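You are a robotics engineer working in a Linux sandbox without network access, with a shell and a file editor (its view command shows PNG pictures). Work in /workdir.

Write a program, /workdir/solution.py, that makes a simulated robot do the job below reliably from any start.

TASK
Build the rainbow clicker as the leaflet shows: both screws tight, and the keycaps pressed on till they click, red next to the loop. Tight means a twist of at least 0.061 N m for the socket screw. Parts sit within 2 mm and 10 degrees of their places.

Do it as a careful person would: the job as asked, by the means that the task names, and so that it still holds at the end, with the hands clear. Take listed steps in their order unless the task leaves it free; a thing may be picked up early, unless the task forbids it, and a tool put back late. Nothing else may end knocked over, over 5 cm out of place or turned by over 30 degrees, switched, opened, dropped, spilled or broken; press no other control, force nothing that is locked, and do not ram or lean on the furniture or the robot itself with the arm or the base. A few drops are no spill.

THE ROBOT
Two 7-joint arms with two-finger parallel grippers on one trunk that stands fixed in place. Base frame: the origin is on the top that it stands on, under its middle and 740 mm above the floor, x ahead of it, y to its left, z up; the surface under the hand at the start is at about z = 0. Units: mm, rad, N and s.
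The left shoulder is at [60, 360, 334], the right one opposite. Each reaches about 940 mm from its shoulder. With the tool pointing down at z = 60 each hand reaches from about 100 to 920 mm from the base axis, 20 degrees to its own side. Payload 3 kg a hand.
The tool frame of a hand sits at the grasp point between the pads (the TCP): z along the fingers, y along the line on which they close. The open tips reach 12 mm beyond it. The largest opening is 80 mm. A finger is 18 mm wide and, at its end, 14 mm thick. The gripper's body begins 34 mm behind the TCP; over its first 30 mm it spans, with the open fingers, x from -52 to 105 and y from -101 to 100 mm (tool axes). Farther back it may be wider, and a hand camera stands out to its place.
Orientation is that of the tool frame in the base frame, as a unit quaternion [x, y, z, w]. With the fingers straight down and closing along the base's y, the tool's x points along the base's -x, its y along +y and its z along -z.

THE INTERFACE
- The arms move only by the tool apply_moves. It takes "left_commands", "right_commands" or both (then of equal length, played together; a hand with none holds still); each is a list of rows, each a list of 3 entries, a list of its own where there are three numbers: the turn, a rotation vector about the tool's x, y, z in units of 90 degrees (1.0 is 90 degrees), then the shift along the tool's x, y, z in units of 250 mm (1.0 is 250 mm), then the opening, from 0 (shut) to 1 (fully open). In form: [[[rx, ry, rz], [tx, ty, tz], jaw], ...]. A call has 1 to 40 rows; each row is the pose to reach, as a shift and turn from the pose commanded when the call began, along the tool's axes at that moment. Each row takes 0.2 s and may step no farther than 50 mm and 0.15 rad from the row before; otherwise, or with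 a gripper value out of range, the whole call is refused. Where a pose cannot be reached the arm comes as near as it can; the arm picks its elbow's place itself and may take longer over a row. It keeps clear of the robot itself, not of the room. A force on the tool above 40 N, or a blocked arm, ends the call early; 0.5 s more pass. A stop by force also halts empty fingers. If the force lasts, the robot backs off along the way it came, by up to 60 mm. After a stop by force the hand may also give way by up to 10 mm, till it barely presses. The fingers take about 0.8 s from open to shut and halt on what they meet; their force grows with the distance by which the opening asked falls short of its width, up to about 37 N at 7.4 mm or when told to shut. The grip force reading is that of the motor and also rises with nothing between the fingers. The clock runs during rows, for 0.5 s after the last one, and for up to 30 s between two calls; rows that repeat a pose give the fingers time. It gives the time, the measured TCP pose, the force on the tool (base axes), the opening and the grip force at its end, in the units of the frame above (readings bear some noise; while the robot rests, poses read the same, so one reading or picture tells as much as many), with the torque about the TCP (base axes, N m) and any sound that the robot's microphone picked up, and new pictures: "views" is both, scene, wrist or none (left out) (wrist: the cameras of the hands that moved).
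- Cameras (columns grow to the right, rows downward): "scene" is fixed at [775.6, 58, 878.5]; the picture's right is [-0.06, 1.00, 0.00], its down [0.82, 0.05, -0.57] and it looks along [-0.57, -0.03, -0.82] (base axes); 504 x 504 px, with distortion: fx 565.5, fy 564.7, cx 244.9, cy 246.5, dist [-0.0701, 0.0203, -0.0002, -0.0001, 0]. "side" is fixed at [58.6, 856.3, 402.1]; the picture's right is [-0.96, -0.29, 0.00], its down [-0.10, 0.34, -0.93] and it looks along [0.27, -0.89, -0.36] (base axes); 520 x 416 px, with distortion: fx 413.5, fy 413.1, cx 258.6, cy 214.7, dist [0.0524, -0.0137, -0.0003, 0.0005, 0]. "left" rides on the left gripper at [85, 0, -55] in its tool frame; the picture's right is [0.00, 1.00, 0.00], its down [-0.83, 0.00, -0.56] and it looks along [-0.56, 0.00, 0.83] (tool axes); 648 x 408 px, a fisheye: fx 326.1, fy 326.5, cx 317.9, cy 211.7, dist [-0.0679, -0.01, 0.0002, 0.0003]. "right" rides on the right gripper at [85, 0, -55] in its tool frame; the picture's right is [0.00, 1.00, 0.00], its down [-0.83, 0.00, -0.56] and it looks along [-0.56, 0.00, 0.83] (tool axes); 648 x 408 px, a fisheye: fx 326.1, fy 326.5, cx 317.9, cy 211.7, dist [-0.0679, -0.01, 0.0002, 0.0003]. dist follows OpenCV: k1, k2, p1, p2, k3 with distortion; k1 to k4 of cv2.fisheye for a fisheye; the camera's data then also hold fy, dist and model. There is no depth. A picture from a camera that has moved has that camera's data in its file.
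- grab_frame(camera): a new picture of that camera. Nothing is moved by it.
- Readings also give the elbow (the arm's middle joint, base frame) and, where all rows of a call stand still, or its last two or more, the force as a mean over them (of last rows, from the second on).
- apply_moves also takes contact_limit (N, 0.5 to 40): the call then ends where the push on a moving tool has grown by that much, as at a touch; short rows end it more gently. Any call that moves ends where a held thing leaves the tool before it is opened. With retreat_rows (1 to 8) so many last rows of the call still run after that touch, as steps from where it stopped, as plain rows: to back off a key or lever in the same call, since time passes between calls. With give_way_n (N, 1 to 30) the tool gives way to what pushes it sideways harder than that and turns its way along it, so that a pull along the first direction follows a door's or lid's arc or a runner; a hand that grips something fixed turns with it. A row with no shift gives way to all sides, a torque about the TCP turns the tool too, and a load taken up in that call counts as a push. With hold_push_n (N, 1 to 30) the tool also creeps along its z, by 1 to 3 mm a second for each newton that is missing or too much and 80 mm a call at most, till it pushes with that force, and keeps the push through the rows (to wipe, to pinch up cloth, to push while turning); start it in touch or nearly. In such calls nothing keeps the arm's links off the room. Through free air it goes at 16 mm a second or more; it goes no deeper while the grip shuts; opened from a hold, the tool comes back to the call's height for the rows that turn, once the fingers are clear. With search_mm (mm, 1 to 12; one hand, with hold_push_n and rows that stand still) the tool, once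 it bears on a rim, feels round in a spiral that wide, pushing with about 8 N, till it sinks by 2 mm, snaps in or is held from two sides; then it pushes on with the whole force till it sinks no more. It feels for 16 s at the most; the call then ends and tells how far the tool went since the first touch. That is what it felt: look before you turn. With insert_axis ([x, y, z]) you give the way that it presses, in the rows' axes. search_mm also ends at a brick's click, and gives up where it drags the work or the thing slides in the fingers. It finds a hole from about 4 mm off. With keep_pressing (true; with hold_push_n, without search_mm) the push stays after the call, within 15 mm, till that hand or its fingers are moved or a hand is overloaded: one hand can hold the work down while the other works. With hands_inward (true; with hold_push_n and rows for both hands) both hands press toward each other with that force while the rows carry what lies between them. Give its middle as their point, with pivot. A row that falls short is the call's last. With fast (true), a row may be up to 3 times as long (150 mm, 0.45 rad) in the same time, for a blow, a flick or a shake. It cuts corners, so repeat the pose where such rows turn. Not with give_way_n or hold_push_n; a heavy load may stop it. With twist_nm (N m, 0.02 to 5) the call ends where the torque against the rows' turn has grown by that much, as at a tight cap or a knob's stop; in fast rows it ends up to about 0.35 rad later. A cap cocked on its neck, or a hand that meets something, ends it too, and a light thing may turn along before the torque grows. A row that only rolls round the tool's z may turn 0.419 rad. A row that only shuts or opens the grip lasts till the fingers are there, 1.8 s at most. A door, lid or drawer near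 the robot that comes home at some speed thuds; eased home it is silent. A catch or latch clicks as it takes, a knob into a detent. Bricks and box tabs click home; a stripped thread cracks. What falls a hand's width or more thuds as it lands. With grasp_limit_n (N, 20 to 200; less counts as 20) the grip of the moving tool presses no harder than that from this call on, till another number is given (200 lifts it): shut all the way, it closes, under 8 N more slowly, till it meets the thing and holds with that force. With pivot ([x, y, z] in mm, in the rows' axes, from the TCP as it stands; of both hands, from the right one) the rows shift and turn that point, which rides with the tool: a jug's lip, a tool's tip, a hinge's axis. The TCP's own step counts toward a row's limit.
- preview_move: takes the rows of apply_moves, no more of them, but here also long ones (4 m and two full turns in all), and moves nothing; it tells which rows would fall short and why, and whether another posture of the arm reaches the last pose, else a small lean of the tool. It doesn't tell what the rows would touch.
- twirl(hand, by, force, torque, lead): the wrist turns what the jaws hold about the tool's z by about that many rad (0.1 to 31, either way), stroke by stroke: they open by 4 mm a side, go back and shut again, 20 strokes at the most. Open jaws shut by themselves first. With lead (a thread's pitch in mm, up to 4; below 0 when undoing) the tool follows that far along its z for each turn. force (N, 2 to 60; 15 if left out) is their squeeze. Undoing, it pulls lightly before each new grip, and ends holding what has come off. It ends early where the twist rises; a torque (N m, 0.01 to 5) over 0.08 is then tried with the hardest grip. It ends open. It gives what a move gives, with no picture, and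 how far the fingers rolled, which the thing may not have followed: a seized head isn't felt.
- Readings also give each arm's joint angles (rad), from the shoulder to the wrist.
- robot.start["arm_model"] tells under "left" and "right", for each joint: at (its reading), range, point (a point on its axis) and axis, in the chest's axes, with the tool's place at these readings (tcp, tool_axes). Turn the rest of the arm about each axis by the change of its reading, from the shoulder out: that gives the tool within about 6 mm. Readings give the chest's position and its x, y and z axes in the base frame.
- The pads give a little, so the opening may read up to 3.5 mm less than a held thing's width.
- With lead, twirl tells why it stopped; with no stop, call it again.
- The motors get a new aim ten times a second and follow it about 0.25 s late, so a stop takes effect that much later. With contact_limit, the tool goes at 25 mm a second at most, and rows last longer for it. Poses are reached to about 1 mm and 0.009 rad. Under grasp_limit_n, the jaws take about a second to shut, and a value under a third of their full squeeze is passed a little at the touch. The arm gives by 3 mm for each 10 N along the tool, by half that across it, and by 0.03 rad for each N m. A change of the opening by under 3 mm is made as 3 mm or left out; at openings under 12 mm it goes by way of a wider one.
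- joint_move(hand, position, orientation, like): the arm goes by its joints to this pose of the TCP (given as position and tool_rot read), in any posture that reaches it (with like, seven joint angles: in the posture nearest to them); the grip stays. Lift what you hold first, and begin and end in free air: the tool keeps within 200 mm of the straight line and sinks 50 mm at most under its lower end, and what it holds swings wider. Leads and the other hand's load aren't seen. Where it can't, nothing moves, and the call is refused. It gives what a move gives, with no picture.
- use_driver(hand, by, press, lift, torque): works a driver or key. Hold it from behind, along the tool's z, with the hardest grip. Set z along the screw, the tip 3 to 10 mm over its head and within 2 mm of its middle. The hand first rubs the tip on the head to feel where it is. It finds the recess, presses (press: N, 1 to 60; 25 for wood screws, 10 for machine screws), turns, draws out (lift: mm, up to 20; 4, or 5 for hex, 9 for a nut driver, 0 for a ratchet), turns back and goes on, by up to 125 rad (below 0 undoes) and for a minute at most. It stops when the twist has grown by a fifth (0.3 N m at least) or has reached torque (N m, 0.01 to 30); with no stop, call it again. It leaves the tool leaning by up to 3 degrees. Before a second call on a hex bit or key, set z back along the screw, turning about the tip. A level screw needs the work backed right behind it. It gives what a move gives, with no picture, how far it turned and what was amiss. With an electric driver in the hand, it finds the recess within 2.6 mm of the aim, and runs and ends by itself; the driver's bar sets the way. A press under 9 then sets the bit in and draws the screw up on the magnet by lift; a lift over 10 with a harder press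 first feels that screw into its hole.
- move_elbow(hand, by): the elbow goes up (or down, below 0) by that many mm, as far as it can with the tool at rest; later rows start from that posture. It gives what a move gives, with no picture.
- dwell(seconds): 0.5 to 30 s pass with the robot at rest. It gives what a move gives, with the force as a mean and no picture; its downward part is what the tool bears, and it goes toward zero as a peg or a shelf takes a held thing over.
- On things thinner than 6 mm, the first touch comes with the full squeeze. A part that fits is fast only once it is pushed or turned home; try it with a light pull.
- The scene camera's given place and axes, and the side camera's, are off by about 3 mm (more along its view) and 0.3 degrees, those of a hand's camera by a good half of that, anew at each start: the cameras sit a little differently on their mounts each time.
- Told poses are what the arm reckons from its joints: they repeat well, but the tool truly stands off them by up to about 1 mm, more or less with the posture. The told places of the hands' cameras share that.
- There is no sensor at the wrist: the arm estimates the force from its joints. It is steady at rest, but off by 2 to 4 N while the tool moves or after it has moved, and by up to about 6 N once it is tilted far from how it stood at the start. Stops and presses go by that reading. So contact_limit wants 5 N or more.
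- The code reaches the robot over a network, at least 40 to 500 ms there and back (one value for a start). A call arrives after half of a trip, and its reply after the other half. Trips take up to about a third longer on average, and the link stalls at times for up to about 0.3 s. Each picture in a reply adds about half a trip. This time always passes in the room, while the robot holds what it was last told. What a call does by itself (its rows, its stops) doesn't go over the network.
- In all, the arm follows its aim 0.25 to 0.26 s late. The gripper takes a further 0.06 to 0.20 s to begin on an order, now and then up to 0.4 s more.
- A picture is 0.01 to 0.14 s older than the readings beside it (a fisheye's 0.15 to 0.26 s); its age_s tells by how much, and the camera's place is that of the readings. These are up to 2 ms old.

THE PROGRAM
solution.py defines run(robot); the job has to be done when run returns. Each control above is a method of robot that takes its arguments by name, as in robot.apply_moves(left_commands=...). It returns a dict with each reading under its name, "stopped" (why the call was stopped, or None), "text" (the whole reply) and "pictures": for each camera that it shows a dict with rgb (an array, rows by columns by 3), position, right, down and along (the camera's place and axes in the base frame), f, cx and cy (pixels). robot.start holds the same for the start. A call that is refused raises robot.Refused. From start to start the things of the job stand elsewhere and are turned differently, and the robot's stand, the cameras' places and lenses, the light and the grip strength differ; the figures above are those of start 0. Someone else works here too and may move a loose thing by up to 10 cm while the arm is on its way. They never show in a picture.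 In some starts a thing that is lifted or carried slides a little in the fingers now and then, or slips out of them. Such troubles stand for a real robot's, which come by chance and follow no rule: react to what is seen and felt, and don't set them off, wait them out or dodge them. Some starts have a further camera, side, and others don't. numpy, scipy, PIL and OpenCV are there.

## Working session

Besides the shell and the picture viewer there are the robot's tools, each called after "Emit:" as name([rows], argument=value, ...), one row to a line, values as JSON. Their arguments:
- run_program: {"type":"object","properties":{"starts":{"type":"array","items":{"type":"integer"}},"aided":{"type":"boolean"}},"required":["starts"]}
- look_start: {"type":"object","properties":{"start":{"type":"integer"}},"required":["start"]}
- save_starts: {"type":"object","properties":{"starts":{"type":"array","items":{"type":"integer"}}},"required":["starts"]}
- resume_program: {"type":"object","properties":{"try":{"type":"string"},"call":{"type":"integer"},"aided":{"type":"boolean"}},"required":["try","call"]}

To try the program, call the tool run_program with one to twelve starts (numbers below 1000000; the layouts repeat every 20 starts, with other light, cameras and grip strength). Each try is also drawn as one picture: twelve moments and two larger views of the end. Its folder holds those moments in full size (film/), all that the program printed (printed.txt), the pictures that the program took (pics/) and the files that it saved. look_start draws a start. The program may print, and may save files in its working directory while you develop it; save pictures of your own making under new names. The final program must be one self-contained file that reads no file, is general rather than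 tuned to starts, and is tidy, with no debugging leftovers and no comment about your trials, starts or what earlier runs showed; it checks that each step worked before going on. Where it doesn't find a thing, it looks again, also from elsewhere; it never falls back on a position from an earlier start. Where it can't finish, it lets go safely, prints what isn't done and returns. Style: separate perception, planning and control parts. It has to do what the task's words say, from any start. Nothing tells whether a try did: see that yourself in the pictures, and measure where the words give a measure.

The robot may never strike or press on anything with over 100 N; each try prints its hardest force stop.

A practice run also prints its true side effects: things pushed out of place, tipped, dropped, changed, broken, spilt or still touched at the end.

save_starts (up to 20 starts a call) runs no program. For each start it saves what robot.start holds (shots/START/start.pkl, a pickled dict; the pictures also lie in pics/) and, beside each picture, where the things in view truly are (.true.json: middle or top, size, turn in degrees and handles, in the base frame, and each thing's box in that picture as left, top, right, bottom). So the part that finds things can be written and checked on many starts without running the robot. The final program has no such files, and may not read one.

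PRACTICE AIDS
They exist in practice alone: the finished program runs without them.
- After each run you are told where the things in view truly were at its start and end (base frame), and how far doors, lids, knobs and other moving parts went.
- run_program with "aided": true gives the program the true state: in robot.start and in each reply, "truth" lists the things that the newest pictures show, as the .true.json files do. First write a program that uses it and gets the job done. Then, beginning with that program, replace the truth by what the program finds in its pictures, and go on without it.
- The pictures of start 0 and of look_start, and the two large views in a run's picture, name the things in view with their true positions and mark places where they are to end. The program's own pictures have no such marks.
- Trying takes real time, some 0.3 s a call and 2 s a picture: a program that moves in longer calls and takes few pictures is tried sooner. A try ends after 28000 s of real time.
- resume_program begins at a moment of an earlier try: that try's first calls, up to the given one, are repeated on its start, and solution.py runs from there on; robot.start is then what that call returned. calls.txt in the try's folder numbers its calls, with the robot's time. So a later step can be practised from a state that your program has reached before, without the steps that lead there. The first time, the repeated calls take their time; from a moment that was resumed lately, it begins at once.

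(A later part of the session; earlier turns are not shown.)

```bash
cd /workdir && cat src/2_scene.py src/3_parts.py
```

```text
# ======================================================================================
# Perception: the kit and what stands round it
# ======================================================================================

MAT_THICKNESS = 8.0
CASE_HEIGHT = 16.0
PLATE_REST = np.array([0.0, 90.0, 15.0])
PLATE_SEAT = 7.5
POCKETS = 26.0 * (np.arange(6) - 2.5)
SCREW_HOLES = (-94.0, 94.0)


def plate_shape(top=0.0, solids=()):
    slab = "teal", oblong(208, 38, top - 6, 5), oblong(208, 38, top - 0.6, 5), oblong(207, 37, top, 4.5)
    marks = [square(14.6, top, x=x) for x in POCKETS] + [ring(2.55, top, x=x) for x in SCREW_HOLES]
    return Shape([slab, *solids], marks, pitch=2)


def case_shape(solids=()):
    marks = [square(14.3, 0, x=x) for x in POCKETS] + [ring(2.3, 1.5, x=x) for x in SCREW_HOLES]
    return Shape(solids, marks + [oblong(208, 38, 0, 5)], pitch=2)


PLATE = plate_shape()
LOOP = Shape(marks=[ring(9, 0, x=-111), ring(4.5, 0, x=-111)])


def consensus(views, paint, points):
    """How surely the views that see each point show the paint there, and how many see it."""
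    count = sum(view.sees(points) for view in views)
    return sum(view.read(view.paint(paint), points) for view in views) / np.maximum(count, 1), count


def spot_plate(views, height):
    """The rough pose of the top plate, or None."""
    xs, ys = np.arange(0, 650, 2.0), np.arange(-550, 550, 2.0)
    sure, _ = consensus(views, "teal", lattice(xs, ys, [height]))
    mask = np.uint8(sure.reshape(len(xs), len(ys)).T > 0.45)
    mask = cv2.morphologyEx(mask, cv2.MORPH_CLOSE, np.ones((3, 3)))
    found = []
    for contour in cv2.findContours(mask, cv2.RETR_EXTERNAL, cv2.CHAIN_APPROX_SIMPLE)[0]:
        centre, (length, width), angle = cv2.minAreaRect(np.float32(contour * 2 + [xs[0], ys[0]]))
        if length < width:
            length, width, angle = width, length, angle + 90
        error = np.hypot(length - 208, 2 * (width - 38))
        found.append((error, Pose([*centre, height], leaning(angle * DEG % np.pi - np.pi))))
    error, pose = min(found, key=lambda entry: entry[0], default=(np.inf, None))
    return pose if error < 40 else None


def calibrate(views, shapes, poses):
    """Fits level things and the cameras' mounts to all views together.

    Gives the things' poses and, for each hand, the twist from its camera's told pose to the true one.
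    """
    mount_at = {hand: 6 * (len(shapes) + index) for index, hand in enumerate(HANDS)}
    first_view = 6 * (len(shapes) + len(HANDS))
    slack = np.r_[np.tile([50, 50, 50, 1e-5, 1e-5, 1], len(shapes)),
                  np.tile([0.8] * 3 + [0.005] * 3, len(HANDS)),
                  np.tile([0.4] * 3 + [0.0005] * 3, len(views))]
    expected = np.zeros(len(slack))
    for view in views:
        expected[mount_at[view.hand]:][:3] = view.told.inverse(view.tool(CAMERA_PLACE))
    state = expected.copy()
    for reach in (5, 4, 3, 3, 2, 2, 1.5, 1.5):
        matrix, pull = np.diag(1 / slack ** 2), (expected - state) / slack ** 2
        for number, view in enumerate(views):
            mount, sway = mount_at[view.hand], first_view + 6 * number
            view.camera = view.told.nudged(state[mount:][:6] + state[sway:][:6])
            for index, shape in enumerate(shapes):
                pose = poses[index].nudged(state[6 * index:][:6])
                points, gains, offsets, _ = shape.misfit(view, pose, reach)
                rows = np.zeros((len(offsets), len(state)))
                rows[:, 6 * index:6 * index + 6] = twist_gains(pose, points, gains)
                rows[:, mount:mount + 6] = rows[:, sway:sway + 6] = -twist_gains(view.camera, points, gains)
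                weighted = rows.T * robust_weights(offsets, reach)
                matrix += weighted @ rows
                pull += weighted @ offsets
        state += np.linalg.solve(matrix, pull)
    return ([pose.nudged(state[6 * index:][:6]) for index, pose in enumerate(poses)],
            {hand: state[at:at + 6] for hand, at in mount_at.items()})


def white_balance(views, kit):
    """The gains that make the mat grey in these views."""
    points = kit(lattice(np.arange(-250, 251, 20), [-40, 35, 50, 160], [0]))
    colours = np.vstack([view.read(view.rgb, points)[view.sees(points)] for view in views])
    colours = colours[colours.max(1) <= max(245, np.percentile(colours.max(1), 20))] + 1
    return np.float32(1 / np.median(colours / colours.mean(1, keepdims=True), 0))


LEAFLET_WIDTH, LEAFLET_HEIGHT, LEAFLET_LEAN = 420.0, 305.0, 30 * DEG


def find_leaflet(views, kit):
    """The frame at the middle of the leaflet's foot, with z up along the sheet."""
    def border(inset):
        side = LEAFLET_WIDTH / 2 - inset
        return np.vstack([lattice([0], np.linspace(-200, 200, 21), [inset]),
                          lattice([0], [-side, side], np.linspace(10, 130, 7))])

    def contrast(trial):
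        axes = np.array([leaning(yaw, LEAFLET_LEAN) for yaw in trial[:, 2]])
        places = np.c_[trial[:, :2], np.full(len(trial), kit.p[2] - MAT_THICKNESS)]
        outer, inner = (consensus(views, "wood", border(s * gap) @ axes.transpose(0, 2, 1) + places[:, None])
                        for s in (-1, 1))
        return ((outer[0] - inner[0]) * (outer[1] > 0) * (inner[1] > 0)).mean(1)

    best = np.r_[kit([0, 270, 0])[:2], 0]
    for gap, counts, steps in ((10, (10, 10, 5), (10, 20, 0.07)), (4, (4, 6, 4), (3, 4, 0.015))):
        trials = best + lattice(*[np.arange(-n, n + 1) * step for n, step in zip(counts, steps)])
        best = trials[contrast(trials).argmax()]
    return Pose([*best[:2], kit.p[2] - MAT_THICKNESS], leaning(best[2], LEAFLET_LEAN))


def find_cloths(views, kit):
    """Boxes round the cloths that lie beside the mat."""
    table = kit.p[2] - MAT_THICKNESS
    xs, ys, zs = np.arange(0, 700, 8.0), np.arange(-750, 750, 8.0), table + np.arange(10, 100, 10.0)
    sure, count = consensus(views, "yellow", lattice(xs, ys, zs))
    filled = ((sure > 0.7) & (count >= 2)).reshape(len(xs), len(ys), len(zs))
    mask = cv2.morphologyEx(np.uint8(filled[:, :, 1:3].any(2).T), cv2.MORPH_OPEN, np.ones((3, 3)))
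    boxes = []
    for contour in cv2.findContours(mask, cv2.RETR_EXTERNAL, cv2.CHAIN_APPROX_SIMPLE)[0]:
        if cv2.contourArea(contour) > 40:
            within = cv2.drawContours(np.zeros_like(mask), [contour], 0, 1, -1).T > 0
            top = zs[filled[within].mean(0) > 0.15].max() + 5
            centre, size, angle = cv2.minAreaRect(np.float32(contour * 8 + [xs[0], ys[0]]))
            half = np.array(size) / 2
            boxes.append(Box(Pose([*centre, 0], leaning(angle * DEG)), [*-half, table], [*half, top], 3))
    return boxes


# ======================================================================================
# Perception: the loose parts
# ======================================================================================

@dataclass(eq=False)
class Kind:
    """What all parts of one sort share."""
    name: str
    shape: Shape
    cues: list  # what it is spotted by: a paint, the heights where that may lie, its size and its weight
    convincing: float  # the agreement with pictures from which it counts as found
    middle: np.ndarray
    waist: np.ndarray  # where it is gripped to be laid down elsewhere
    hold: Pose  # its pose in the hand when it is built in or used
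    width: float  # across that hold
    faces: int  # how often it looks the same round its axis; 0 if it is round
    rests: tuple  # the tilts at which it lies on a level top, first the one to take it from
    leans: tuple = ()  # groups of tilts at which it may lean on something

    @cached_property
    def corners(self):
        return np.vstack([corners for _, corners in self.shape.solids])

    def boxes(self, pose, margin=0.0):
        return [Box(pose, corners.min(0), corners.max(0), margin) for _, corners in self.shape.solids]

    def posed(self, place, axes):
        return Pose(place - axes @ self.middle, axes)

    def standing(self, pose, floor):
        """The pose moved up or down till the part touches a floor."""
        return pose.shifted(UP * (floor - pose(self.corners)[:, 2].min()))


def hanging(depth):
    """The pose in the hand of an upright part whose origin is that far beyond the grasp point."""
    return Pose(UP * depth, tool_axes(0))


SWITCH_BODY = [("black", square(11.6, 0), square(14, 1.2), square(14, 5))]
SWITCH_TOP = [("black", square(15.8, 5), square(15.8, 5.8)),
              ("grey", square(13.9, 5.8), square(13.9, 10.5), square(12, 11.6))]
SWITCH_STEM = [("stem", square(6.5, 11.6), square(6.5, 15.4)), ("stem", ring(2, 15.4, 8), ring(2, 18.6, 8))]
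SWITCH = Kind(
    "switch", Shape(SWITCH_BODY + SWITCH_TOP + SWITCH_STEM, pitch=1.2),
    [("stem", (4, 9, 14), 7, 0.7), ("black", (4, 10), 15, 0.7)],
    convincing=0.3, middle=UP * 9.3, waist=UP * 8, hold=hanging(19.4), width=13.9, faces=4,
    rests=(0, 100, 123), leans=((18, 36), (56, 114)))
SCREW = Kind(
    "screw", Shape([("steel", ring(2.3, 0), ring(2.3, 12)), ("steel", ring(4.05, 12), ring(4.05, 16.8))], pitch=1.0),
    [("steel", (4,), 12, 1)], convincing=0.25, middle=UP * 10, waist=UP * 14.4,
    hold=Pose([4.5, 0, 10.6], tool_axes(0, 50 * DEG).T) @ Pose(UP * -14.4), width=8.1, faces=0,
    rests=(80, 180), leans=((0, 20, 35, 50), (65, 80, 95), (110, 125, 140)))
CAPS = [Kind(
    f"{colour} keycap",
    Shape([(colour, square(21, 0, 2.8), square(21.8, 1, 2.8), square(21.1, 11.5, 2.8), square(19, 13, 2.3))],
          [square(20.2, 12.4, 2.5)]),
    [(colour, (8,), 22, 1)], convincing=0.45, middle=UP * 6.5, waist=UP * 7, hold=hanging(15), width=21.8, faces=4,
    rests=(0, 92), leans=((15, 28), (42, 60))) for colour in CAP_COLOURS]
TOP_PLATE = Kind(
    "top plate", PLATE, [("teal", (6, 15), 38, 1)], convincing=0.3, middle=UP * -3, waist=UP * -3, hold=hanging(6.5),
    width=38, faces=2, rests=(0,), leans=((0, 10),))
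DRIVER = Kind(
    "screwdriver", Shape([("steel", ring(2.3, 0), ring(2.3, 45)), ("green", ring(13.5, 45, 6), ring(13.5, 105, 6))],
                         pitch=2.5),
    [("green", (12,), 24, 1)], convincing=0.3, middle=UP * 75, waist=UP * 85, hold=hanging(85), width=23.4, faces=6,
    rests=(0, 90))


@dataclass(eq=False)
class Part:
    """A part on the table, in a hand or built in."""
    kind: Kind
    pose: Pose
    backing: float = 0.0  # how many views show something like it there
    measured: bool = False
    flat: bool = False
    held: Pose = None  # its pose in the hand
    seat: Pose = None  # its pose in the case

    @property
    def place(self):
        return self.pose(self.kind.middle)

    @property
    def ready(self):
        """Whether it lies so that it can be taken in the hold in which it is built in."""
        return self.flat and abs(self.pose.tilt - self.kind.rests[0] * DEG) < 0.06


def clicker_shape(parts):
    """What shows of the case and of those parts that are built in, in the case's frame."""
    built = [part for part in parts if part.seat]
    closed = any(part.kind is TOP_PLATE for part in built)
    surface = np.array([-np.inf, -np.inf, PLATE_SEAT if closed else 0])
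    solids = [(paint, np.maximum(part.seat(corners), surface)) for part in built
              for paint, corners in part.kind.shape.solids if part.seat(corners)[:, 2].max() > surface[2] + 0.5]
    return plate_shape(PLATE_SEAT, solids) if closed else case_shape(solids)


def spots(views, paint, ground, heights, size, blinds):
    """How surely the views show a patch of a paint, of about that size, over each point of a 2 mm grid."""
    points = ground + np.reshape(heights, (-1, 1, 1, 1)) * UP
    total = weight = 0.0
    for view in views:
        sure = view.glitter() if paint == "steel" else view.paint(paint)
        shown = np.float32(cv2.erode(view.uncovered(blinds), np.ones((7, 7) if paint == "steel" else (3, 3))))
        pixels, nearness = view.project(points), np.float32(view.scale(ground) ** 0.5)
        total += nearness * view.sample(sure * shown, pixels)
        weight += nearness * view.sample(shown, pixels)
    sure = np.max([cv2.GaussianBlur(layer, (0, 0), size / 8) for layer in total / (weight + 0.05 * len(views))], 0)
    return sure - cv2.morphologyEx(sure, cv2.MORPH_OPEN, np.ones((size // 2 + 9,) * 2))


def sightings(views, kind, world, low=(-90, -570), high=(640, 570)):
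    """Places between two corners of the table that show something like the part, with how surely they do."""
    xs, ys = (np.arange(a, b, 2.0) for a, b in zip(low, high))
    ground = lattice(xs, ys, [0]).reshape(len(xs), len(ys), 3)
    ground[..., 2] = world.floor(ground, world.floors + world.slabs())
    sure = sum(share * spots(views, paint, ground, heights, size, world.blinds(kind, paint))
               for paint, heights, size, share in kind.cues)
    if any(paint not in PAINTS for paint, *_ in kind.cues):
        sure[np.any([box.distance(ground) < 15 for box in world.base_plates], 0)] *= 0.7
    peaks = (sure >= cv2.dilate(sure, np.ones((15, 15)))) & (sure > 0.2)
    return sorted(zip(ground[peaks] + UP * np.mean(kind.cues[0][1]), sure[peaks]), key=lambda entry: -entry[1])


def attitudes(kind, tilts, spun):
    """Axes for a part at some tilts (degrees), toward all headings and, if spun, all round its own axis."""
    period = 360 / kind.faces if kind.faces else 1
    for tilt in tilts:
        if tilt % 180 == 0:
            angles = lattice([0], [tilt], np.arange(0, period, 11.25))
        elif spun and kind.faces:
            angles = lattice(np.arange(0, 360, 30), [tilt], np.arange(0, period, 22.5))
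        else:
            angles = lattice(np.arange(0, 360, 15), [tilt], [0])
        yield from (leaning(*triple) for triple in angles * DEG)


def fit_part(views, kind, place, world):
    """The pose of a part near a place, how well the views bear it out, and whether it lies flat."""
    shape, across = kind.shape, np.arange(-7.5, 7.6, kind.shape.pitch)
    fits = []
    for tilt, floor in lattice(kind.rests, np.unique(world.floor(place + ring(10, 0)))):
        poses = [kind.standing(kind.posed(place, axes), floor) for axes in attitudes(kind, [tilt], False)]
        for pose in search(views, shape, poses, lattice(across, across, [0]), keep=3):
            pose = align(views, shape, pose, LEVEL)
            flat = world.bears(kind, pose, floor)
            doubt = 0.1 * (not flat) + 0.04 * (tilt != kind.rests[0])
            fits.append((pose, agreement(views, shape, pose)[0] - doubt, flat))
    if world.uneven(place) or max(fit[1] for fit in fits) < kind.convincing + 0.15:
        for tilts in kind.leans:
            poses = [kind.posed(place, axes) for axes in attitudes(kind, tilts, True)]
            poses = search(views, shape, poses, lattice(across, across, across[::2]), keep=8)
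            for pose in search(views, shape, poses, lattice(*[np.arange(-1, 1.1, 0.5)] * 3), keep=2):
                pose = align(views, shape, pose)
                doubt = 0.06 if world.props(kind, pose) else 0.2
                fits.append((pose, agreement(views, shape, pose)[0] - doubt, False))
    return max(fits, key=lambda fit: fit[1])
```

```bash
cd /workdir && cat src/4_planning.py
```

```text
# ======================================================================================
# Planning: the model of the room
# ======================================================================================

BASE = Pose()
SWITCH_FRAMES = lattice([-155, -200, -245], [10, 65], [0])
SCREW_STANDS = lattice([-155, -205], [130], [0])
DRIVER_STAND = np.array([235.0, 135.0, 0.0])
SIDE = {"left": 1, "right": -1}
OTHER = {"left": "right", "right": "left"}


class Boxes:
    """Several boxes, laid out for quick distance checks."""

    def __init__(self, boxes):
        self.p, self.R = np.array([b.pose.p for b in boxes]), np.array([b.pose.R for b in boxes])
        self.half, self.margin = np.array([b.half for b in boxes]), np.array([b.margin for b in boxes])

    def distances(self, points):
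        local = np.einsum("nmi,mij->nmj", points[:, None] - self.p, self.R)
        return norm(np.maximum(np.abs(local) - self.half, 0), axis=2) - self.margin

    def gap(self, body, frame, most=20.0):
        """The least room between these boxes and those of a body in a frame; below 0 if they overlap."""
        centres = frame(body.p)
        near = self.distances(centres) - (norm(body.half, axis=1) + body.margin)[:, None] < most
        theirs, mine = np.nonzero(near)
        if not len(mine):
            return most
        pairs = [(centres[theirs], frame.R @ body.R[theirs], body.half[theirs]),
                 (self.p[mine], self.R[mine], self.half[mine])]
        nearest = [centres[theirs]]
        for p, R, half in pairs[::-1] * 2:
            local = np.clip(np.einsum("ni,nij->nj", nearest[-1] - p, R), -half, half)
            nearest.append(p + np.einsum("nij,nj->ni", R, local))
        first, second = (R.transpose(0, 2, 1) for _, R, _ in pairs)
        axes = unit(np.hstack([first, second, (nearest[-1] - nearest[-2])[:, None],
                               cross(first[:, :, None], second[:, None]).reshape(-1, 9, 3)]) + 1e-7)
        apart = np.abs(np.einsum("nki,ni->nk", axes, pairs[0][0] - pairs[1][0]))
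        for _, R, half in pairs:
            apart -= (np.abs(axes @ R) * half[:, None]).sum(2)
        return min(most, (apart.max(1) - body.margin[theirs] - self.margin[mine]).min())


class World:
    """What is known to stand where."""

    def __init__(self, kit, case, leaflet, cloths):
        self.kit, self.case, self.parts = kit, case, []
        self.table = kit.p[2] - MAT_THICKNESS
        self.base_plates = [Box(BASE, (-104, 262 * side, -20), (155, 458 * side, 0)) for side in (-1, 1)]
        self.floors = [Box(BASE, (-2000, -2000, -500), (2000, 2000, self.table)),
                       Box(kit, (-270, -60, -20), (270, 180, 0))] + self.base_plates
        self.scenery = cloths + [Box(leaflet, (0, -LEAFLET_WIDTH / 2, 0),
                                     (150, LEAFLET_WIDTH / 2, LEAFLET_HEIGHT), 6)]
        self.robot = [Box(BASE, (-22, -22, -20), (22, 22, 25), 32), Box(BASE, (-120, -25, 40), (68, 25, 107), 6),
                      Box(Pose(UP * 107, leaning(np.pi, 17 * DEG)), (0, 0, 0), (0, 0, 700), 26)]
        for side in (-1, 1):
            self.robot += [Box(BASE, (60, 360 * side, 0), (60, 360 * side, 340), 68),
                           Box(BASE, (-95, 265 * side, 0), (60, 455 * side, 40))]
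        self.fixtures = ([Box(kit, at - (11, 11, 0), at + (11, 11, 4), 0.5) for at in SWITCH_FRAMES]
                         + [Box(kit, at - (7, 7, 0), at + (7, 7, 12), 0.5) for at in SCREW_STANDS]
                         + [Box(kit, (x - 4, 65, 0), (x + 4, 115, 9), 0.5) for x in (-52, 52)]
                         + [Box(kit, (-255, -58, -1), (-165, -38, 0)), Box(kit, (-64, -25, 0), (64, 25, 9), 0.5), Box(kit, (-120, -10, 0), (120, 10, 16)),
                            Box(kit, DRIVER_STAND - (11, 11, 0), DRIVER_STAND + (11, 11, 36), 1)])

    def move_case(self, case):
        self.case = case
        for part in self.parts:
            if part.seat:
                part.pose = case @ part.seat

    def loose(self, kind):
        return [part for part in self.parts if part.kind is kind and part.seat is None and part.held is None]

    def floor(self, points, boxes=None):
        """The height of the table, mat or base plate (or else of the given boxes) at some places."""
        height = np.full(np.shape(points)[:-1], self.table)
        for box in (boxes or self.floors)[1:]:
            over = (np.abs(box.pose.inverse(points))[..., :2] < box.half[:2]).all(-1)
            height = np.where(over, np.maximum(height, box.pose.p[2] + box.half[2]), height)
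        return height

    def slabs(self):
        """The case and the top plate, on which a part may come to lie."""
        plates = [part for part in self.parts if part.kind is TOP_PLATE and part.held is None]
        return [Box(self.case, (-104, -19, -16), (104, 19, 0), 0.5)] + [TOP_PLATE.boxes(p.pose)[0] for p in plates]

    def blinds(self, kind, paint):
        """Boxes round the known things that could be taken for a part by this paint."""
        boxes = self.scenery + self.robot + (self.fixtures if paint not in PAINTS else [])
        alike = {"stem": ("stem", "blue"), "blue": ("stem", "blue")}.get(paint, [paint])
        for part in self.parts:
            if part.held is None and (part.seat or (part.kind is not kind and part.kind.width > kind.width)):
                solids = zip(part.kind.boxes(part.pose, 1 if part.measured else 3), part.kind.shape.solids)
                boxes += [box for box, (own, _) in solids if own in alike or paint not in PAINTS]
        return boxes

    def swallows(self, kind, pose):
        corners = pose(kind.middle + 0.85 * (kind.corners - kind.middle))
        return (corners[:, 2] < self.floor(corners) - 0.5).any()

    def bears(self, kind, pose, floor):
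        """Whether a part can lie in this pose on a floor of that height."""
        return abs(self.floor(pose(kind.middle)) - floor) < 0.1 and not self.swallows(kind, pose)

    def props(self, kind, pose):
        """Whether a part in this pose touches two things that could hold it up."""
        others = [part for part in self.parts if part.kind is kind and norm(part.place - pose(kind.middle)) < 8]
        body = Boxes(kind.boxes(BASE))
        near = [box for box in self.floors + self.obstacles(others) if box.distance(pose(kind.corners)).min() < 20]
        return sum(Boxes([box]).gap(body, pose) < 1.5 for box in near) >= 2 and not self.swallows(kind, pose)

    def uneven(self, place):
        """Whether there is a step or a fixture near a place that a part could lean on."""
        heights = self.floor(place + ring(16, 0))
        return np.ptp(heights) > 1.5 or any(box.distance(place) < 16 for box in self.fixtures + self.scenery)

    def obstacles(self, but=()):
        boxes = self.scenery + self.robot + self.fixtures + self.slabs()[:1]
        for part in self.parts:
            if part.held is None and part not in but:
                boxes += part.kind.boxes(part.pose, 0.3 if part.seat else 1 if part.measured else 4)
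        return boxes

    def hidden(self, eye, points, boxes=None):
        return np.any([box.hides(eye, points) for box in boxes or self.scenery + self.robot], 0)


# ======================================================================================
# Planning: arms and routes
# ======================================================================================

class Chain:
    """The joints of one arm."""

    def __init__(self, model, chest):
        self.zero = np.array(model["at"])
        self.low, self.high = np.array(model["range"]).T
        self.points, self.axes = chest(model["point"]), unit(model["axis"] @ chest.R.T)
        self.tool = chest @ Pose(model["tcp"], turn(turn_vector(np.transpose(model["tool_axes"]))))

    def forward(self, joints):
        """The tool's pose, and a point and the direction of each joint's axis."""
        R, p, points, axes = np.eye(3), np.zeros(3), [], []
        for point, axis, angle in zip(self.points, self.axes, joints - self.zero):
            points.append(R @ point + p)
            axes.append(R @ axis)
            R = R @ turn(axis * angle)
            p = points[-1] - R @ point
        return Pose(p, R) @ self.tool, np.array(points), np.array(axes)

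    def spare(self, joints):
        """How far the joint that is nearest to a limit stands from it."""
        return np.minimum(joints - self.low, self.high - joints).min()

    def strain(self, joints):
        """How awkward a posture is: a twisted or straight wrist, a stretched arm or a joint near its limit."""
        return (14 * ramp(abs(joints[4]), 0.6, 1.6) + 12 * ramp(abs(joints[5]), 0.4, 0.1) + 4 * abs(joints[2])
                + 30 * ramp(joints[3], 2.1, 0.8) + 8 * ramp(self.spare(joints), 0.3, 0))

    def solve(self, target, joints, steps=8, easing=0):
        """Joints near the given ones that reach the target, or None.

        In the first `easing` steps the elbow also moves to keep joints off their limits.
        """
        for step in range(steps):
            tool, points, axes = self.forward(joints)
            error = np.r_[(target.p - tool.p) / 300, cv2.Rodrigues(target.R @ tool.R.T)[0][:, 0]]
            if step >= easing and norm(error) < 2e-3:
                return joints
            jacobian = np.vstack([cross(axes, tool.p - points).T / 300, axes.T])
            inverse = jacobian.T @ np.linalg.inv(jacobian @ jacobian.T + 1e-3 * np.eye(6))
            change = inverse @ error
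            if step < easing:
                wish = ramp(joints - self.low, 0.5, 0) - ramp(self.high - joints, 0.5, 0)
                wish[2] -= 0.3 * joints[2]
                change += 0.4 * (wish - inverse @ (jacobian @ wish))
            joints = np.clip(joints + change / max(1, norm(change) / 0.6), self.low, self.high)
        return None

    def follow(self, poses, joints):
        """The joints along a run of close poses, or None if one of them comes to a limit."""
        track, least = [], min(0.06, self.spare(joints) - 0.02)
        for pose in poses:
            reached = self.solve(pose, joints)
            if reached is None or self.spare(reached) < least or np.abs(reached - joints).max() > 0.6:
                return None
            track.append(joints := reached)
        return track

    def postures(self, target):
        """Ways to reach a pose: with the wrist behind the hand and, near the shoulder, beyond it."""
        out = target([0, 0, -207]) - self.points[0]
        if norm(out) > 805:
            return
        aim = np.arctan2(out[1], out[0]) * np.sign(self.axes[0, 2])
        wrists = [(0.0, 0.6)] + ([(2.5, -0.3), (-2.5, -0.3), (1.4, 0.3), (-1.4, 0.3)] if norm(out[:2]) < 320 else [])
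        for roll, bend in wrists:
            seed = np.array([aim, 0.2, 0.0, 2.5, roll, bend, -0.8])
            tool, _, axes = self.forward(seed)
            spin = turn_vector(target.R @ tool.R.T @ turn(swing(target.R[:, 2], tool.R[:, 2])))
            seed[6] += spin @ target.R[:, 2] * (axes[6] @ tool.R[:, 2])
            joints = self.solve(target, seed, steps=24, easing=16)
            if joints is not None and self.spare(joints) > 0.08:
                yield joints

    def balls(self, joints):
        """Centres and radii of balls that cover the arm from the hand to the shoulder."""
        tool, points, _ = self.forward(joints)
        centres = np.vstack([tool([[0, 0, -135], [0, 0, -205]]), np.linspace(points[4], points[3], 6),
                             np.linspace(points[2], points[1], 4)])
        return centres, np.r_[55, 60, 65, [75] * 9]


@lru_cache(maxsize=None)
def hand_body(opening, kind=None, held=None):
    """The boxes of a hand, and of the part that it holds, in the tool's frame."""
    camera = Pose(CAMERA_PLACE, turn([0, -34 * DEG, 0]))
    return Boxes(finger_boxes(BASE, opening) + (kind.boxes(held) if kind else []) + [
        palm_box(BASE), Box(BASE, (-32, -101, -110), (32, 101, -60), 1),
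        Box(BASE, (-52, -25, -79), (-27, 25, -41), 0.5), Box(BASE, (20, -12, -100), (88, 12, -68), 1),
        Box(camera, (-8, -14, -25), (19.5, 14, -3), 1)])


def between(start, end, long_way=False, reach=45.0, twist=0.14):
    """Close poses from one tool pose up to another. The long way turns round the other way."""
    leans = [swing(-UP, pose.R[:, 2]) for pose in (start, end)]
    first, last = (turn(-lean) @ pose.R for lean, pose in zip(leans, (start, end)))
    yaw = Pose(R=last @ first.T).yaw
    yaw -= long_way * np.copysign(2 * np.pi, yaw)
    count = int(max(norm(end.p - start.p) / reach, (abs(yaw) + norm(leans[1] - leans[0])) / twist)) + 1
    return [Pose(start.p + (end.p - start.p) * share,
                 turn(leans[0] + (leans[1] - leans[0]) * share) @ turn(UP * yaw * share) @ first)
            for share in np.arange(1, count + 1) / count]


def raised(pose, height):
    return pose.shifted(UP * max(0.0, height - pose.p[2]))


def parking(hand):
    return Pose([380, 540 * SIDE[hand], 430], tool_axes(0))


@dataclass(eq=False)
class Option:
    """One way to do something: a hand goes to the first of the poses, then on through the others."""
    cost: float
    hand: str
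    poses: list
    opening: float = None


class Route:
    """Legs of close poses; with a posture, the arm then goes by its joints to `onward`."""

    def __init__(self, legs, onward=None, posture=None):
        self.legs, self.onward, self.posture = legs, onward, posture


class Planner:
    """Finds ways for one arm through the world while the other is parked."""

    def __init__(self, chains, world):
        self.chains, self.world = chains, world
        self.parked = {}
        for hand, chain in chains.items():
            centres, radii = chain.balls(next(chain.postures(parking(hand))))
            self.parked[hand] = [Box(BASE, c, c, r) for c, r in zip(centres, radii)]
            self.parked[hand].append(Box(parking(hand), (-52, -101, -110), (113, 101, 12), 10))

    def room(self, hand, but=()):
        return Boxes(self.world.floors + self.world.obstacles(but) + self.parked[OTHER[hand]])

    def track(self, hand, poses, joints, room, leeway=0.0):
        """The joints along a run of close poses, if the arm's links get through it freely."""
        track = self.chains[hand].follow(poses, joints)
        if track and all(self.link_gap(hand, step, room) >= leeway for step in track):
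            return track
        return None

    def link_gap(self, hand, joints, room):
        centres, radii = self.chains[hand].balls(joints)
        return (room.distances(centres[:7]).min(1) - radii[:7]).min()

    @staticmethod
    def onward(poses):
        return [poses[0]] + [p for a, b in zip(poses, poses[1:]) for p in between(a, b, twist=0.3)]

    def postures(self, hand, poses):
        """The postures from which an arm can go through the poses."""
        room = self.room(hand)
        for joints in self.chains[hand].postures(poses[0]):
            if self.track(hand, self.onward(poses), joints, room) is not None:
                yield joints

    def reaches(self, hand, poses):
        return next(self.postures(hand, poses), None) is not None

    def detours(self, hand, start, goal):
        """Corners of ways from the start to the goal, lowest first."""
        yield []
        lowest = max(start.p[2], goal.p[2])
        heights = [lowest + 1] + [h for h in (100, 160, 240, 340, 430) if h > lowest + 20]
        for height in heights:
            yield [raised(start, height), raised(goal, height)]
        for height in [h for h in heights if h > 150]:
            ends = [raised(pose @ Pose([0, 0, -40]), height) for pose in (start, goal)]
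            for axes in (goal.R, start.R, tool_axes(0)):
                yield [ends[0], Pose([400, 100 * SIDE[hand], height], axes), ends[1]]

    def routes(self, option, posture, start, joints, body):
        """Free routes to an option's first pose that leave the arm near the wanted posture."""
        hand, goal = option.hand, option.poses[0]
        room = self.room(hand)
        gaps = [room.gap(body, pose) - 0.5 for pose in (start, goal)]
        leeway = min(0, self.link_gap(hand, joints, room)) - 3

        def free(pose):
            needed = min(10, *(gap + 0.1 * norm(pose.p - end.p) for gap, end in zip(gaps, (start, goal))))
            return room.gap(body, pose, 10) >= needed

        for corners, long_way in itertools.product(self.detours(hand, start, goal), (False, True)):
            stops = [start, *corners, goal]
            spans = [(a, b, long_way and index == max(0, len(stops) - 3))
                     for index, (a, b) in enumerate(zip(stops, stops[1:]))]
            path = [pose for span in spans for pose in between(*span, twist=0.3)]
            track = self.track(hand, path + self.onward(option.poses), joints, room, leeway)
            if track and np.abs(track[len(path)] - posture)[3:].max() < 1.0:
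                if all(free(pose) for span in spans for pose in between(*span, reach=15)):
                    yield Route([between(*span) for span in spans])

    def changes(self, option, posture, start, joints, body):
        """A route that rises into free air and takes up the posture above the option's first pose."""
        hand = option.hand
        room = self.room(hand)

        def ascents(pose, joints):
            leeway, needed = min(0, self.link_gap(hand, joints, room)) - 3, min(2, room.gap(body, pose) - 0.5)
            for height, back in lattice([300, 220], [0, 80, 160]):
                corner = pose @ Pose([0, 0, -back])
                path = between(pose, corner) + between(corner, raised(corner, height))
                track = self.track(hand, path, joints, room, leeway)
                if track and all(room.gap(body, step) > needed for step in path):
                    yield path, track[-1]

        for fall, above in itertools.islice(ascents(option.poses[0], posture), 1):
            yield from (Route([rise], fall[-1], above) for rise, _ in ascents(start, joints))
```

```bash
cd /workdir && cat src/5_handling.py src/6_control.py
```

```text
# ======================================================================================
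# Planning: looks, grasps and where to put things
# ======================================================================================

GRASP_TILTS = np.array([0, 15, -15, 30, -29, 44]) * DEG
STROKE_STEP = 60 * DEG


def spins(kind):
    """The turns about its own axis under which a part stays the same."""
    return [Pose(R=leaning(angle)) for angle in np.linspace(0, 2 * np.pi, kind.faces or 18, endpoint=False)]


def closing_lines(part, wanted=None):
    """Directions along which the fingers can close on a part, each with a cost and the point to close on."""
    kind, pose, axis = part.kind, part.pose, part.pose.R[:, 2]
    if kind.faces or (wanted is None and abs(axis[2]) > 0.9):
        return [(0, (pose @ spin).R[:, 1], pose(kind.waist)) for spin in spins(kind)]
    across = unit(cross(axis, UP if wanted is None else cross(axis, wanted)))
    return [line for sign in (1, -1) for line in ((0, sign * across, pose(kind.waist)), (40, sign * axis, part.place))]


def squeezed(kind, held):
    """A part's pose in the hand once the fingers have centred it and turned it square to them."""
    sideways = np.array([0.0, 1.0, 0.0])
    _, line, point = max(closing_lines(Part(kind, held), sideways), key=lambda entry: entry[1] @ sideways)
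    return Pose(point * [1, 0, 1], turn(swing(line, sideways))) @ held.shifted(-point)


class Handling:
    """Works out the options for seeing, taking and putting down parts."""

    def __init__(self, planner):
        self.planner, self.world = planner, planner.world
        self.failures = []

    def doubt(self, tool):
        """The extra cost of a tool pose that has failed before."""
        twists = [tool.twist_to(failed) for failed in self.failures]
        return 30 * sum(norm(twist[:3]) < 10 and norm(twist[3:]) < 0.4 for twist in twists)

    def looks(self, point, earlier=(), but=(), tilts=(15, 30, 45, 0, 60, -15)):
        """Options for seeing a point from close by, and from another side than the earlier views."""
        obstacles = self.world.obstacles(but)
        room, body = Boxes(self.world.floors + self.world.obstacles()), hand_body(80)
        obstacles = [box for box in obstacles if box.distance(point) > 3]
        found = []
        for yaw, tilt, far, aside in lattice(np.arange(0, 360, 30), tilts, [1, 1.4, 2], [0, -45, 45]):
            axes = tool_axes(yaw * DEG, tilt * DEG)
            sight = axes @ np.array([-65, aside, 110]) * far
            pose = Pose(point - sight - axes @ CAMERA_PLACE, axes)
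            apart = min([norm(swing(unit(sight), unit(point - view.camera.p))) for view in earlier], default=1)
            slant = norm(swing(unit(sight), -UP))
            cost = 40 * (far - 1) + 90 * ramp(apart, 0.85, 0.2) + 50 * ramp(slant, 0.6, 1.2) + 5 * slant
            if room.gap(body, pose, 12) >= 12:
                found.append((cost + self.doubt(pose), pose))
        eyes = np.reshape([pose(CAMERA_PLACE) for _, pose in found], (-1, 3))
        return [Option(cost + 100 * blind, hand, [pose], 80.0) for hand in HANDS
                for (cost, pose), blind in zip(found, self.world.hidden(point, eyes, obstacles))]

    def overviews(self, hand, yaw, tilt):
        """Options for seeing the case and the top plate together."""
        room, body = self.planner.room(hand), hand_body(80)
        for aside, far, along in lattice([0, -0.3, 0.3], [180, 220, 270], [0, -60, 60]):
            axes = tool_axes(yaw + aside, tilt)
            pose = Pose(self.world.kit([along, 45, 16]) - axes @ (CAMERA_PLACE + far * unit([-1.0, 0, 2])), axes)
            if room.gap(body, pose) > 15:
                yield Option(30 * abs(aside) + 0.2 * far + 0.1 * abs(along), hand, [pose], 80.0)

    def approach(self, part, tool, room, rise=0.0):
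        """A way down to a grasp, which may be raised by up to `rise`: cost, poses and opening, or None."""
        span = 2 * np.abs(tool.inverse(part.pose(part.kind.corners))[:, 1]).max()
        back = unit(UP - tool.R[:, 1] * tool.R[2, 1])
        least = 0.7 if rise else -0.5
        for play, cost in ((12, 0), (6, 12)):
            bodies = [hand_body(round(opening)) for opening in (span + play, span)]
            risen = 0.0
            while risen <= rise:
                grasp = tool.shifted(back * risen)
                gap = min(room.gap(body, grasp, 4) for body in bodies)
                if gap >= least:
                    top = part.pose(part.kind.corners)[:, 2].max()
                    above = grasp.shifted(back * (top + 26 - grasp.p[2]))
                    if all(room.gap(bodies[0], pose, 1) > 0.5 for pose in between(grasp, above, reach=6)):
                        return cost + 1.5 * risen + 2 * (4 - gap) + self.doubt(grasp), [above, grasp], span + play
                    break
                risen += np.clip(least + 0.05 - gap, 0.3, 3)
        return None

    def final_grasps(self, part, fees):
        """Options for taking a part in the hold in which it is built in. `fees` is each hand's cost for that."""
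        room, hold = Boxes(self.world.floors + self.world.obstacles([part])), part.kind.hold
        tools = [part.pose @ spin @ hold.inverse for spin in spins(part.kind)]
        if not part.kind.faces:
            tools = [min(tools, key=lambda tool: tool.R[2, 2])]
        for tool in tools:
            way = self.approach(part, tool, room)
            if way:
                yield from (Option(way[0] + fee, hand, *way[1:]) for hand, fee in fees.items())

    def interim_grasps(self, part):
        """Options for taking a part in order to lay it down where it is easier to get."""
        room = Boxes(self.world.floors + self.world.obstacles([part]))
        for cost, line, point in closing_lines(part):
            slope, yaw = np.arcsin(line[2]), np.arctan2(-line[0], line[1])
            rolls = np.unique(np.round(np.clip(slope, -0.4, 0.4) * np.array([0.4, 1]), 1))
            for skew, roll, tilt in lattice([0, -0.25, 0.25, -0.45, 0.45], rolls, GRASP_TILTS):
                askew = np.hypot(skew, 1.5 * (slope - roll))
                if askew > 0.6:
                    continue
                axes = turn(UP * (yaw + skew)) @ turn([roll, 0, 0]) @ tool_axes(0, tilt)
                on_pad = np.array([-11.5 * tilt, 0, 11.8]) - 10 * np.array([-np.sin(tilt), 0, np.cos(tilt)])
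                way = self.approach(part, Pose(point - axes @ on_pad, axes), room, rise=9)
                if way:
                    gripped = squeezed(part.kind, way[1][1].inverse @ part.pose).R[:, 2]
                    extra = cost + 50 * askew + 6 * abs(tilt) + self.release_costs(part.kind, gripped).min()
                    yield from (Option(100 + way[0] + extra, hand, *way[1:]) for hand in HANDS)

    @staticmethod
    def release_costs(kind, axis):
        """For each tilt of the hand, the cost of letting go of a part whose axis lies so in it."""
        tilts = np.arccos(np.clip([tool_axes(0, tilt)[2] @ axis for tilt in GRASP_TILTS], -1, 1))
        off = np.abs(tilts / DEG - kind.rests[0])
        return (1 if kind.faces else 0.4) * (off + 2 * np.maximum(off - 25, 0))

    def fees(self, kind, tasks):
        """The cost for each hand that can do it of a part's first task. `tasks` gives a hand's options."""
        fees = {}
        for hand in HANDS:
            costs = [option.cost + self.planner.chains[hand].strain(posture)
                     for option in tasks(hand, Part(kind, None, held=kind.hold))
                     for posture in self.planner.postures(hand, option.poses)]
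            if costs:
                fees[hand] = min(costs)
        return fees

    def clearings(self, part, count=10):
        """Level free places to lay a part down, each with a cost."""
        places = lattice(np.arange(180, 480, 15), np.arange(-360, 361, 15), [0])
        places[:, 2] = self.world.floor(places)
        radius = norm(part.kind.corners - part.kind.middle, axis=1).max()
        room = Boxes(self.world.obstacles([part])).distances(places + 8 * UP).min(1) - radius
        level = np.ptp(self.world.floor(places[:, None] + ring(min(radius, 40) + 16, 0)), axis=1) < 0.1
        costs = 0.03 * norm(places - [350, 0, 0], axis=1) + 0.4 * np.maximum(0, 55 - room)
        costs[~level | (room < 10)] = np.inf
        for _ in range(count):
            best = costs.argmin()
            if costs[best] < np.inf:
                yield costs[best], places[best]
                costs[norm(places - places[best], axis=1) < 60] = np.inf

    def releases(self, hand, part, opening, fees):
        """Options for laying a held part down so that a hand can then take it in its final hold."""
        kind, room = part.kind, self.planner.room(hand)
        body, empty = hand_body(opening + 10, kind, part.held), hand_body(opening + 10)
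        costs = self.release_costs(kind, part.held.R[:, 2]) + 6 * np.abs(GRASP_TILTS)
        for (cost, place), yaw in itertools.product(self.clearings(part), np.arange(0, 360, 30) * DEG):
            onward = None
            for index in np.argsort(costs)[:3]:
                pose = kind.standing(kind.posed(place, tool_axes(yaw, GRASP_TILTS[index]) @ part.held.R), place[2] + 0.7)
                tool = pose @ part.held.inverse
                drop = max(0.0, 1.0 - room.gap(empty, tool, 1))
                poses = [tool.shifted(UP * (drop + 30)), tool.shifted(UP * drop)]
                if drop < 10 and min(room.gap(body, step, 1) for step in between(*poses, reach=10)) > 0.3:
                    onward = self.regrasp_cost(kind, pose, place[2], fees) if onward is None else onward
                    yield Option(cost + costs[index] + 2 * drop + onward + self.doubt(poses[1]), hand, poses)

    def regrasp_cost(self, kind, pose, floor, fees):
        """What the final grasp will cost once a part let go in this pose has come to rest."""
        heading = np.arctan2(pose.R[1, 2], pose.R[0, 2])
        axes = leaning(heading, kind.rests[0] * DEG) if kind.rests[0] else turn(swing(pose.R[:, 2], UP)) @ pose.R
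        part = Part(kind, kind.standing(kind.posed(pose(kind.middle), axes), floor))
        return min((option.cost + self.planner.chains[option.hand].strain(posture)
                    for option in self.final_grasps(part, fees)
                    for posture in self.planner.postures(option.hand, option.poses[1:])), default=200)

    def placings(self, seat, hover, hand, part):
        """Options for bringing a held part to a seat in the case from that high above it."""
        room, body = self.planner.room(hand, [part]), hand_body(round(part.kind.width + 8))
        for spin in spins(part.kind):
            tool = self.world.case @ seat @ spin @ part.held.inverse
            poses = [tool.shifted(UP * hover), tool]
            gap = min(room.gap(body, pose, 3) for pose in between(*poses, reach=8))
            crosswise = abs(tool.R[:, 1] @ self.world.case.R[:, 0]) * (part.kind.faces == 4)
            if gap > -0.6:
                yield Option(25 * crosswise - 3 * gap + self.doubt(tool), hand, poses)

    def strokes(self, head, hand, driver):
        """Options for turning a screw: down onto its head, then round clockwise as far as the wrist allows."""
        room, body = self.planner.room(hand), hand_body(round(DRIVER.width))
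        for yaw, steps in lattice(np.arange(0, 360, 30) * DEG, [4, 3, 2]):
            poses = [Pose(head, leaning(yaw - k * STROKE_STEP)) @ driver.held.inverse for k in range(int(steps) + 1)]
            if min(room.gap(body, pose) for pose in self.planner.onward(poses)) > 15:
                yield Option(15 * (4 - steps) + self.doubt(poses[0]), hand, [poses[0].shifted(UP * 14)] + poses)


# ======================================================================================
# Control
# ======================================================================================

class Setback(Exception):
    """A step did not work out; it may when tried anew."""


class NoWay(Setback):
    """The arms cannot get to a pose."""


class Arm:
    """Commands to one arm, and its newest readings."""

    def __init__(self, robot, hand):
        self.robot, self.hand, self.reply = robot, hand, robot.start
        self.opening = min(80.0, self.width)
        self.load = None
        self.mount, self.gains = np.zeros(6), np.ones(3, np.float32)

    def reading(self, name):
        return np.array(self.reply[f"{self.hand}_{name}"], float)

    @property
    def pose(self):
        return Pose(self.reading("position"), Rotation.from_quat(self.reading("tool_rot")).as_matrix())

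    @property
    def joints(self):
        return self.reading("joint angles")

    @property
    def width(self):
        return float(self.reading("grip_width"))

    @property
    def lift(self):
        """The upward force on the tool."""
        return self.reading("contact_force")[2]

    def rows(self, steps):
        """Poses in the frame of the pose last commanded, as rows whose turns run on without a jump."""
        rows, last = [], np.zeros(3)
        for step in steps:
            vector = turn_vector(step.R)
            last = min((vector + k * 2 * np.pi * unit(vector) for k in (0, -1, 1)), key=lambda v: norm(v - last))
            rows.append([(last / (90 * DEG)).tolist(), (step.p / 250).tolist(), self.opening / 80])
        return {f"{self.hand}_commands": rows}

    def play(self, steps, **options):
        self.reply = self.robot.apply_moves(**self.rows(steps), **options)
        return self.reply["stopped"]

    def run(self, poses, **options):
        """Goes through close poses in free air."""
        origin = self.pose
        while poses:
            steps = [origin.inverse @ pose for pose in poses[:40]]
            steps = list(itertools.takewhile(lambda step: norm(turn_vector(step.R)) < 3, steps))
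            stopped = self.play(steps, **options)
            if stopped:
                raise Setback(f"the {self.hand} arm was stopped: {stopped}")
            origin, poses = poses[len(steps) - 1], poses[len(steps):]
        miss = self.pose.twist_to(origin)
        if norm(miss[:3]) > 8 or norm(miss[3:]) > 0.08:
            raise NoWay(f"the {self.hand} arm fell short")

    def follow(self, legs):
        """Goes along legs, resting at the corners; an empty hand turns twice as fast."""
        poses = []
        for leg in legs:
            brisk = self.load is None and norm(leg[-1].p - leg[0].p) < 25 * len(leg)
            poses += poses[-1:] + (leg[::-2][::-1] if brisk else leg)
        self.run(poses, fast=self.load is None)

    def move(self, target, reach=45.0):
        self.run(between(self.pose, target, reach=reach))

    def settle(self, target, tolerance=0.3, reach=45.0):
        """Goes to a pose and takes out what friction leaves of the error."""
        self.move(target, reach)
        for _ in range(4):
            miss = self.pose.twist_to(target)
            if np.abs(miss[:3]).max() <= tolerance and np.abs(miss[3:]).max() < 0.012:
                break
            self.play([BASE.nudged(0.7 * miss)])

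    def nudge(self, shift, pace=8.0, **options):
        """Shifts the commanded pose, whatever the tool bears on."""
        count = int(norm(shift) / pace) + 1
        return self.play([Pose(shift @ self.pose.R * k / count) for k in range(1, count + 1)], **options)

    def press(self, depth):
        """Pushes down by that much and takes back what the tool did not go. Tells whether it clicked."""
        goal = self.pose.p[2] - depth
        self.nudge(-UP * depth, pace=2.0)
        clicked, stuck = bool(self.reply.get("heard")), self.pose.p[2] - goal
        if stuck > 0.9 and not self.reply["stopped"]:
            self.nudge(UP * (stuck - 0.6), pace=4.0)
        return clicked or bool(self.reply.get("heard"))

    def change_posture(self, target, posture):
        try:
            self.reply = self.robot.joint_move(hand=self.hand, position=target.p.tolist(), like=posture.tolist(),
                                               orientation=Rotation.from_matrix(target.R).as_quat().tolist())
        except self.robot.Refused:
            return False
        if self.reply["stopped"]:
            raise Setback(f"the {self.hand} arm was stopped: {self.reply['stopped']}")
        return True

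    def can_pass(self, poses):
        """Asks the robot whether its own joints and links let the tool through these poses."""
        origin = self.pose.inverse
        steps = [origin @ pose for pose in poses[::-(len(poses) // 20 + 1)][::-1]]
        try:
            reply = self.robot.preview_move(**self.rows(steps))
        except self.robot.Refused:
            return False
        return f"{self.hand} hand would fall short" not in reply

    def grip(self, opening):
        self.opening = opening
        self.play([BASE])

    def look(self):
        self.play([BASE], views="wrist")
        return self.corrected(View(self.reply["pictures"][self.hand], self.hand, self.pose, self.width))

    def corrected(self, view):
        view.correct(self.mount, self.gains)
        return view


class Pilot:
    """Takes the arms to where the planner's options begin, one arm at a time."""

    def __init__(self, arms, planner, active):
        self.arms, self.planner, self.active = arms, planner, active

    def effort(self, option):
        arm, goal = self.arms[option.hand], option.poses[0]
        twist = arm.pose.twist_to(goal)
        return (option.cost + 2 * norm(twist[3:]) + 0.005 * norm(twist[:3])
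                + 0.08 * max(0, -SIDE[option.hand] * goal.p[1]) + 10 * (self.active == OTHER[option.hand]))

    def take(self, options, what, limit=np.inf):
        """Goes to the first pose of the best option that can be reached; gives that option and its arm."""
        order = itertools.count()
        queue = sorted((self.effort(option), next(order), option, None, False)
                       for option in options if self.arms[OTHER[option.hand]].load is None)
        while queue and queue[0][0] < limit:
            cost, _, option, posture, anew = heapq.heappop(queue)
            if posture is None:
                for posture, anew in itertools.product(self.planner.postures(option.hand, option.poses), (0, 1)):
                    extra = self.planner.chains[option.hand].strain(posture) + 12 * anew
                    heapq.heappush(queue, (cost + extra, next(order), option, posture, anew))
                continue
            with suppress(NoWay):
                if (not anew or self.change_posture(option, posture)) and self.travel(option, posture):
                    return option, self.arms[option.hand]
        raise NoWay(f"found no way to {what}")

    def plans(self, finder, option, posture):
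        arm = self.arms[option.hand]
        body = hand_body(arm.width, arm.load.kind, arm.load.held) if arm.load else hand_body(option.opening or arm.opening)
        for route in itertools.islice(finder(option, posture, arm.pose, arm.joints, body), 3):
            if self.active == OTHER[option.hand]:
                self.park()
            yield route

    def travel(self, option, posture):
        arm = self.arms[option.hand]
        for route in self.plans(self.planner.routes, option, posture):
            if arm.can_pass(sum(route.legs, []) + self.planner.onward(option.poses)):
                self.active = option.hand
                if arm.load is None:
                    arm.opening = option.opening or arm.opening
                arm.follow(route.legs)
                return True
        return False

    def change_posture(self, option, posture):
        arm = self.arms[option.hand]
        for route in self.plans(self.planner.changes, option, posture):
            if arm.can_pass(route.legs[0]):
                self.active = option.hand
                if norm(arm.pose.p - route.legs[0][-1].p) > 10:
                    arm.follow(route.legs)
                return arm.change_posture(route.onward, route.posture)
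        return False

    def park(self):
        """Takes the arm that is out back to its side, in its usual posture."""
        if self.active:
            arm, target = self.arms[self.active], parking(self.active)
            usual = next(self.planner.chains[arm.hand].postures(target))
            try:
                self.take([Option(0, arm.hand, [target])], "park")
            except NoWay:
                arm.nudge(UP * max(20, 260 - arm.pose.p[2]), pace=30)
            if np.abs(arm.joints - usual).max() > 0.3:
                arm.change_posture(target, usual)
            if norm(arm.pose.p - target.p) > 30:
                raise Setback(f"the {arm.hand} arm cannot get out of the way")
            self.active = None
```

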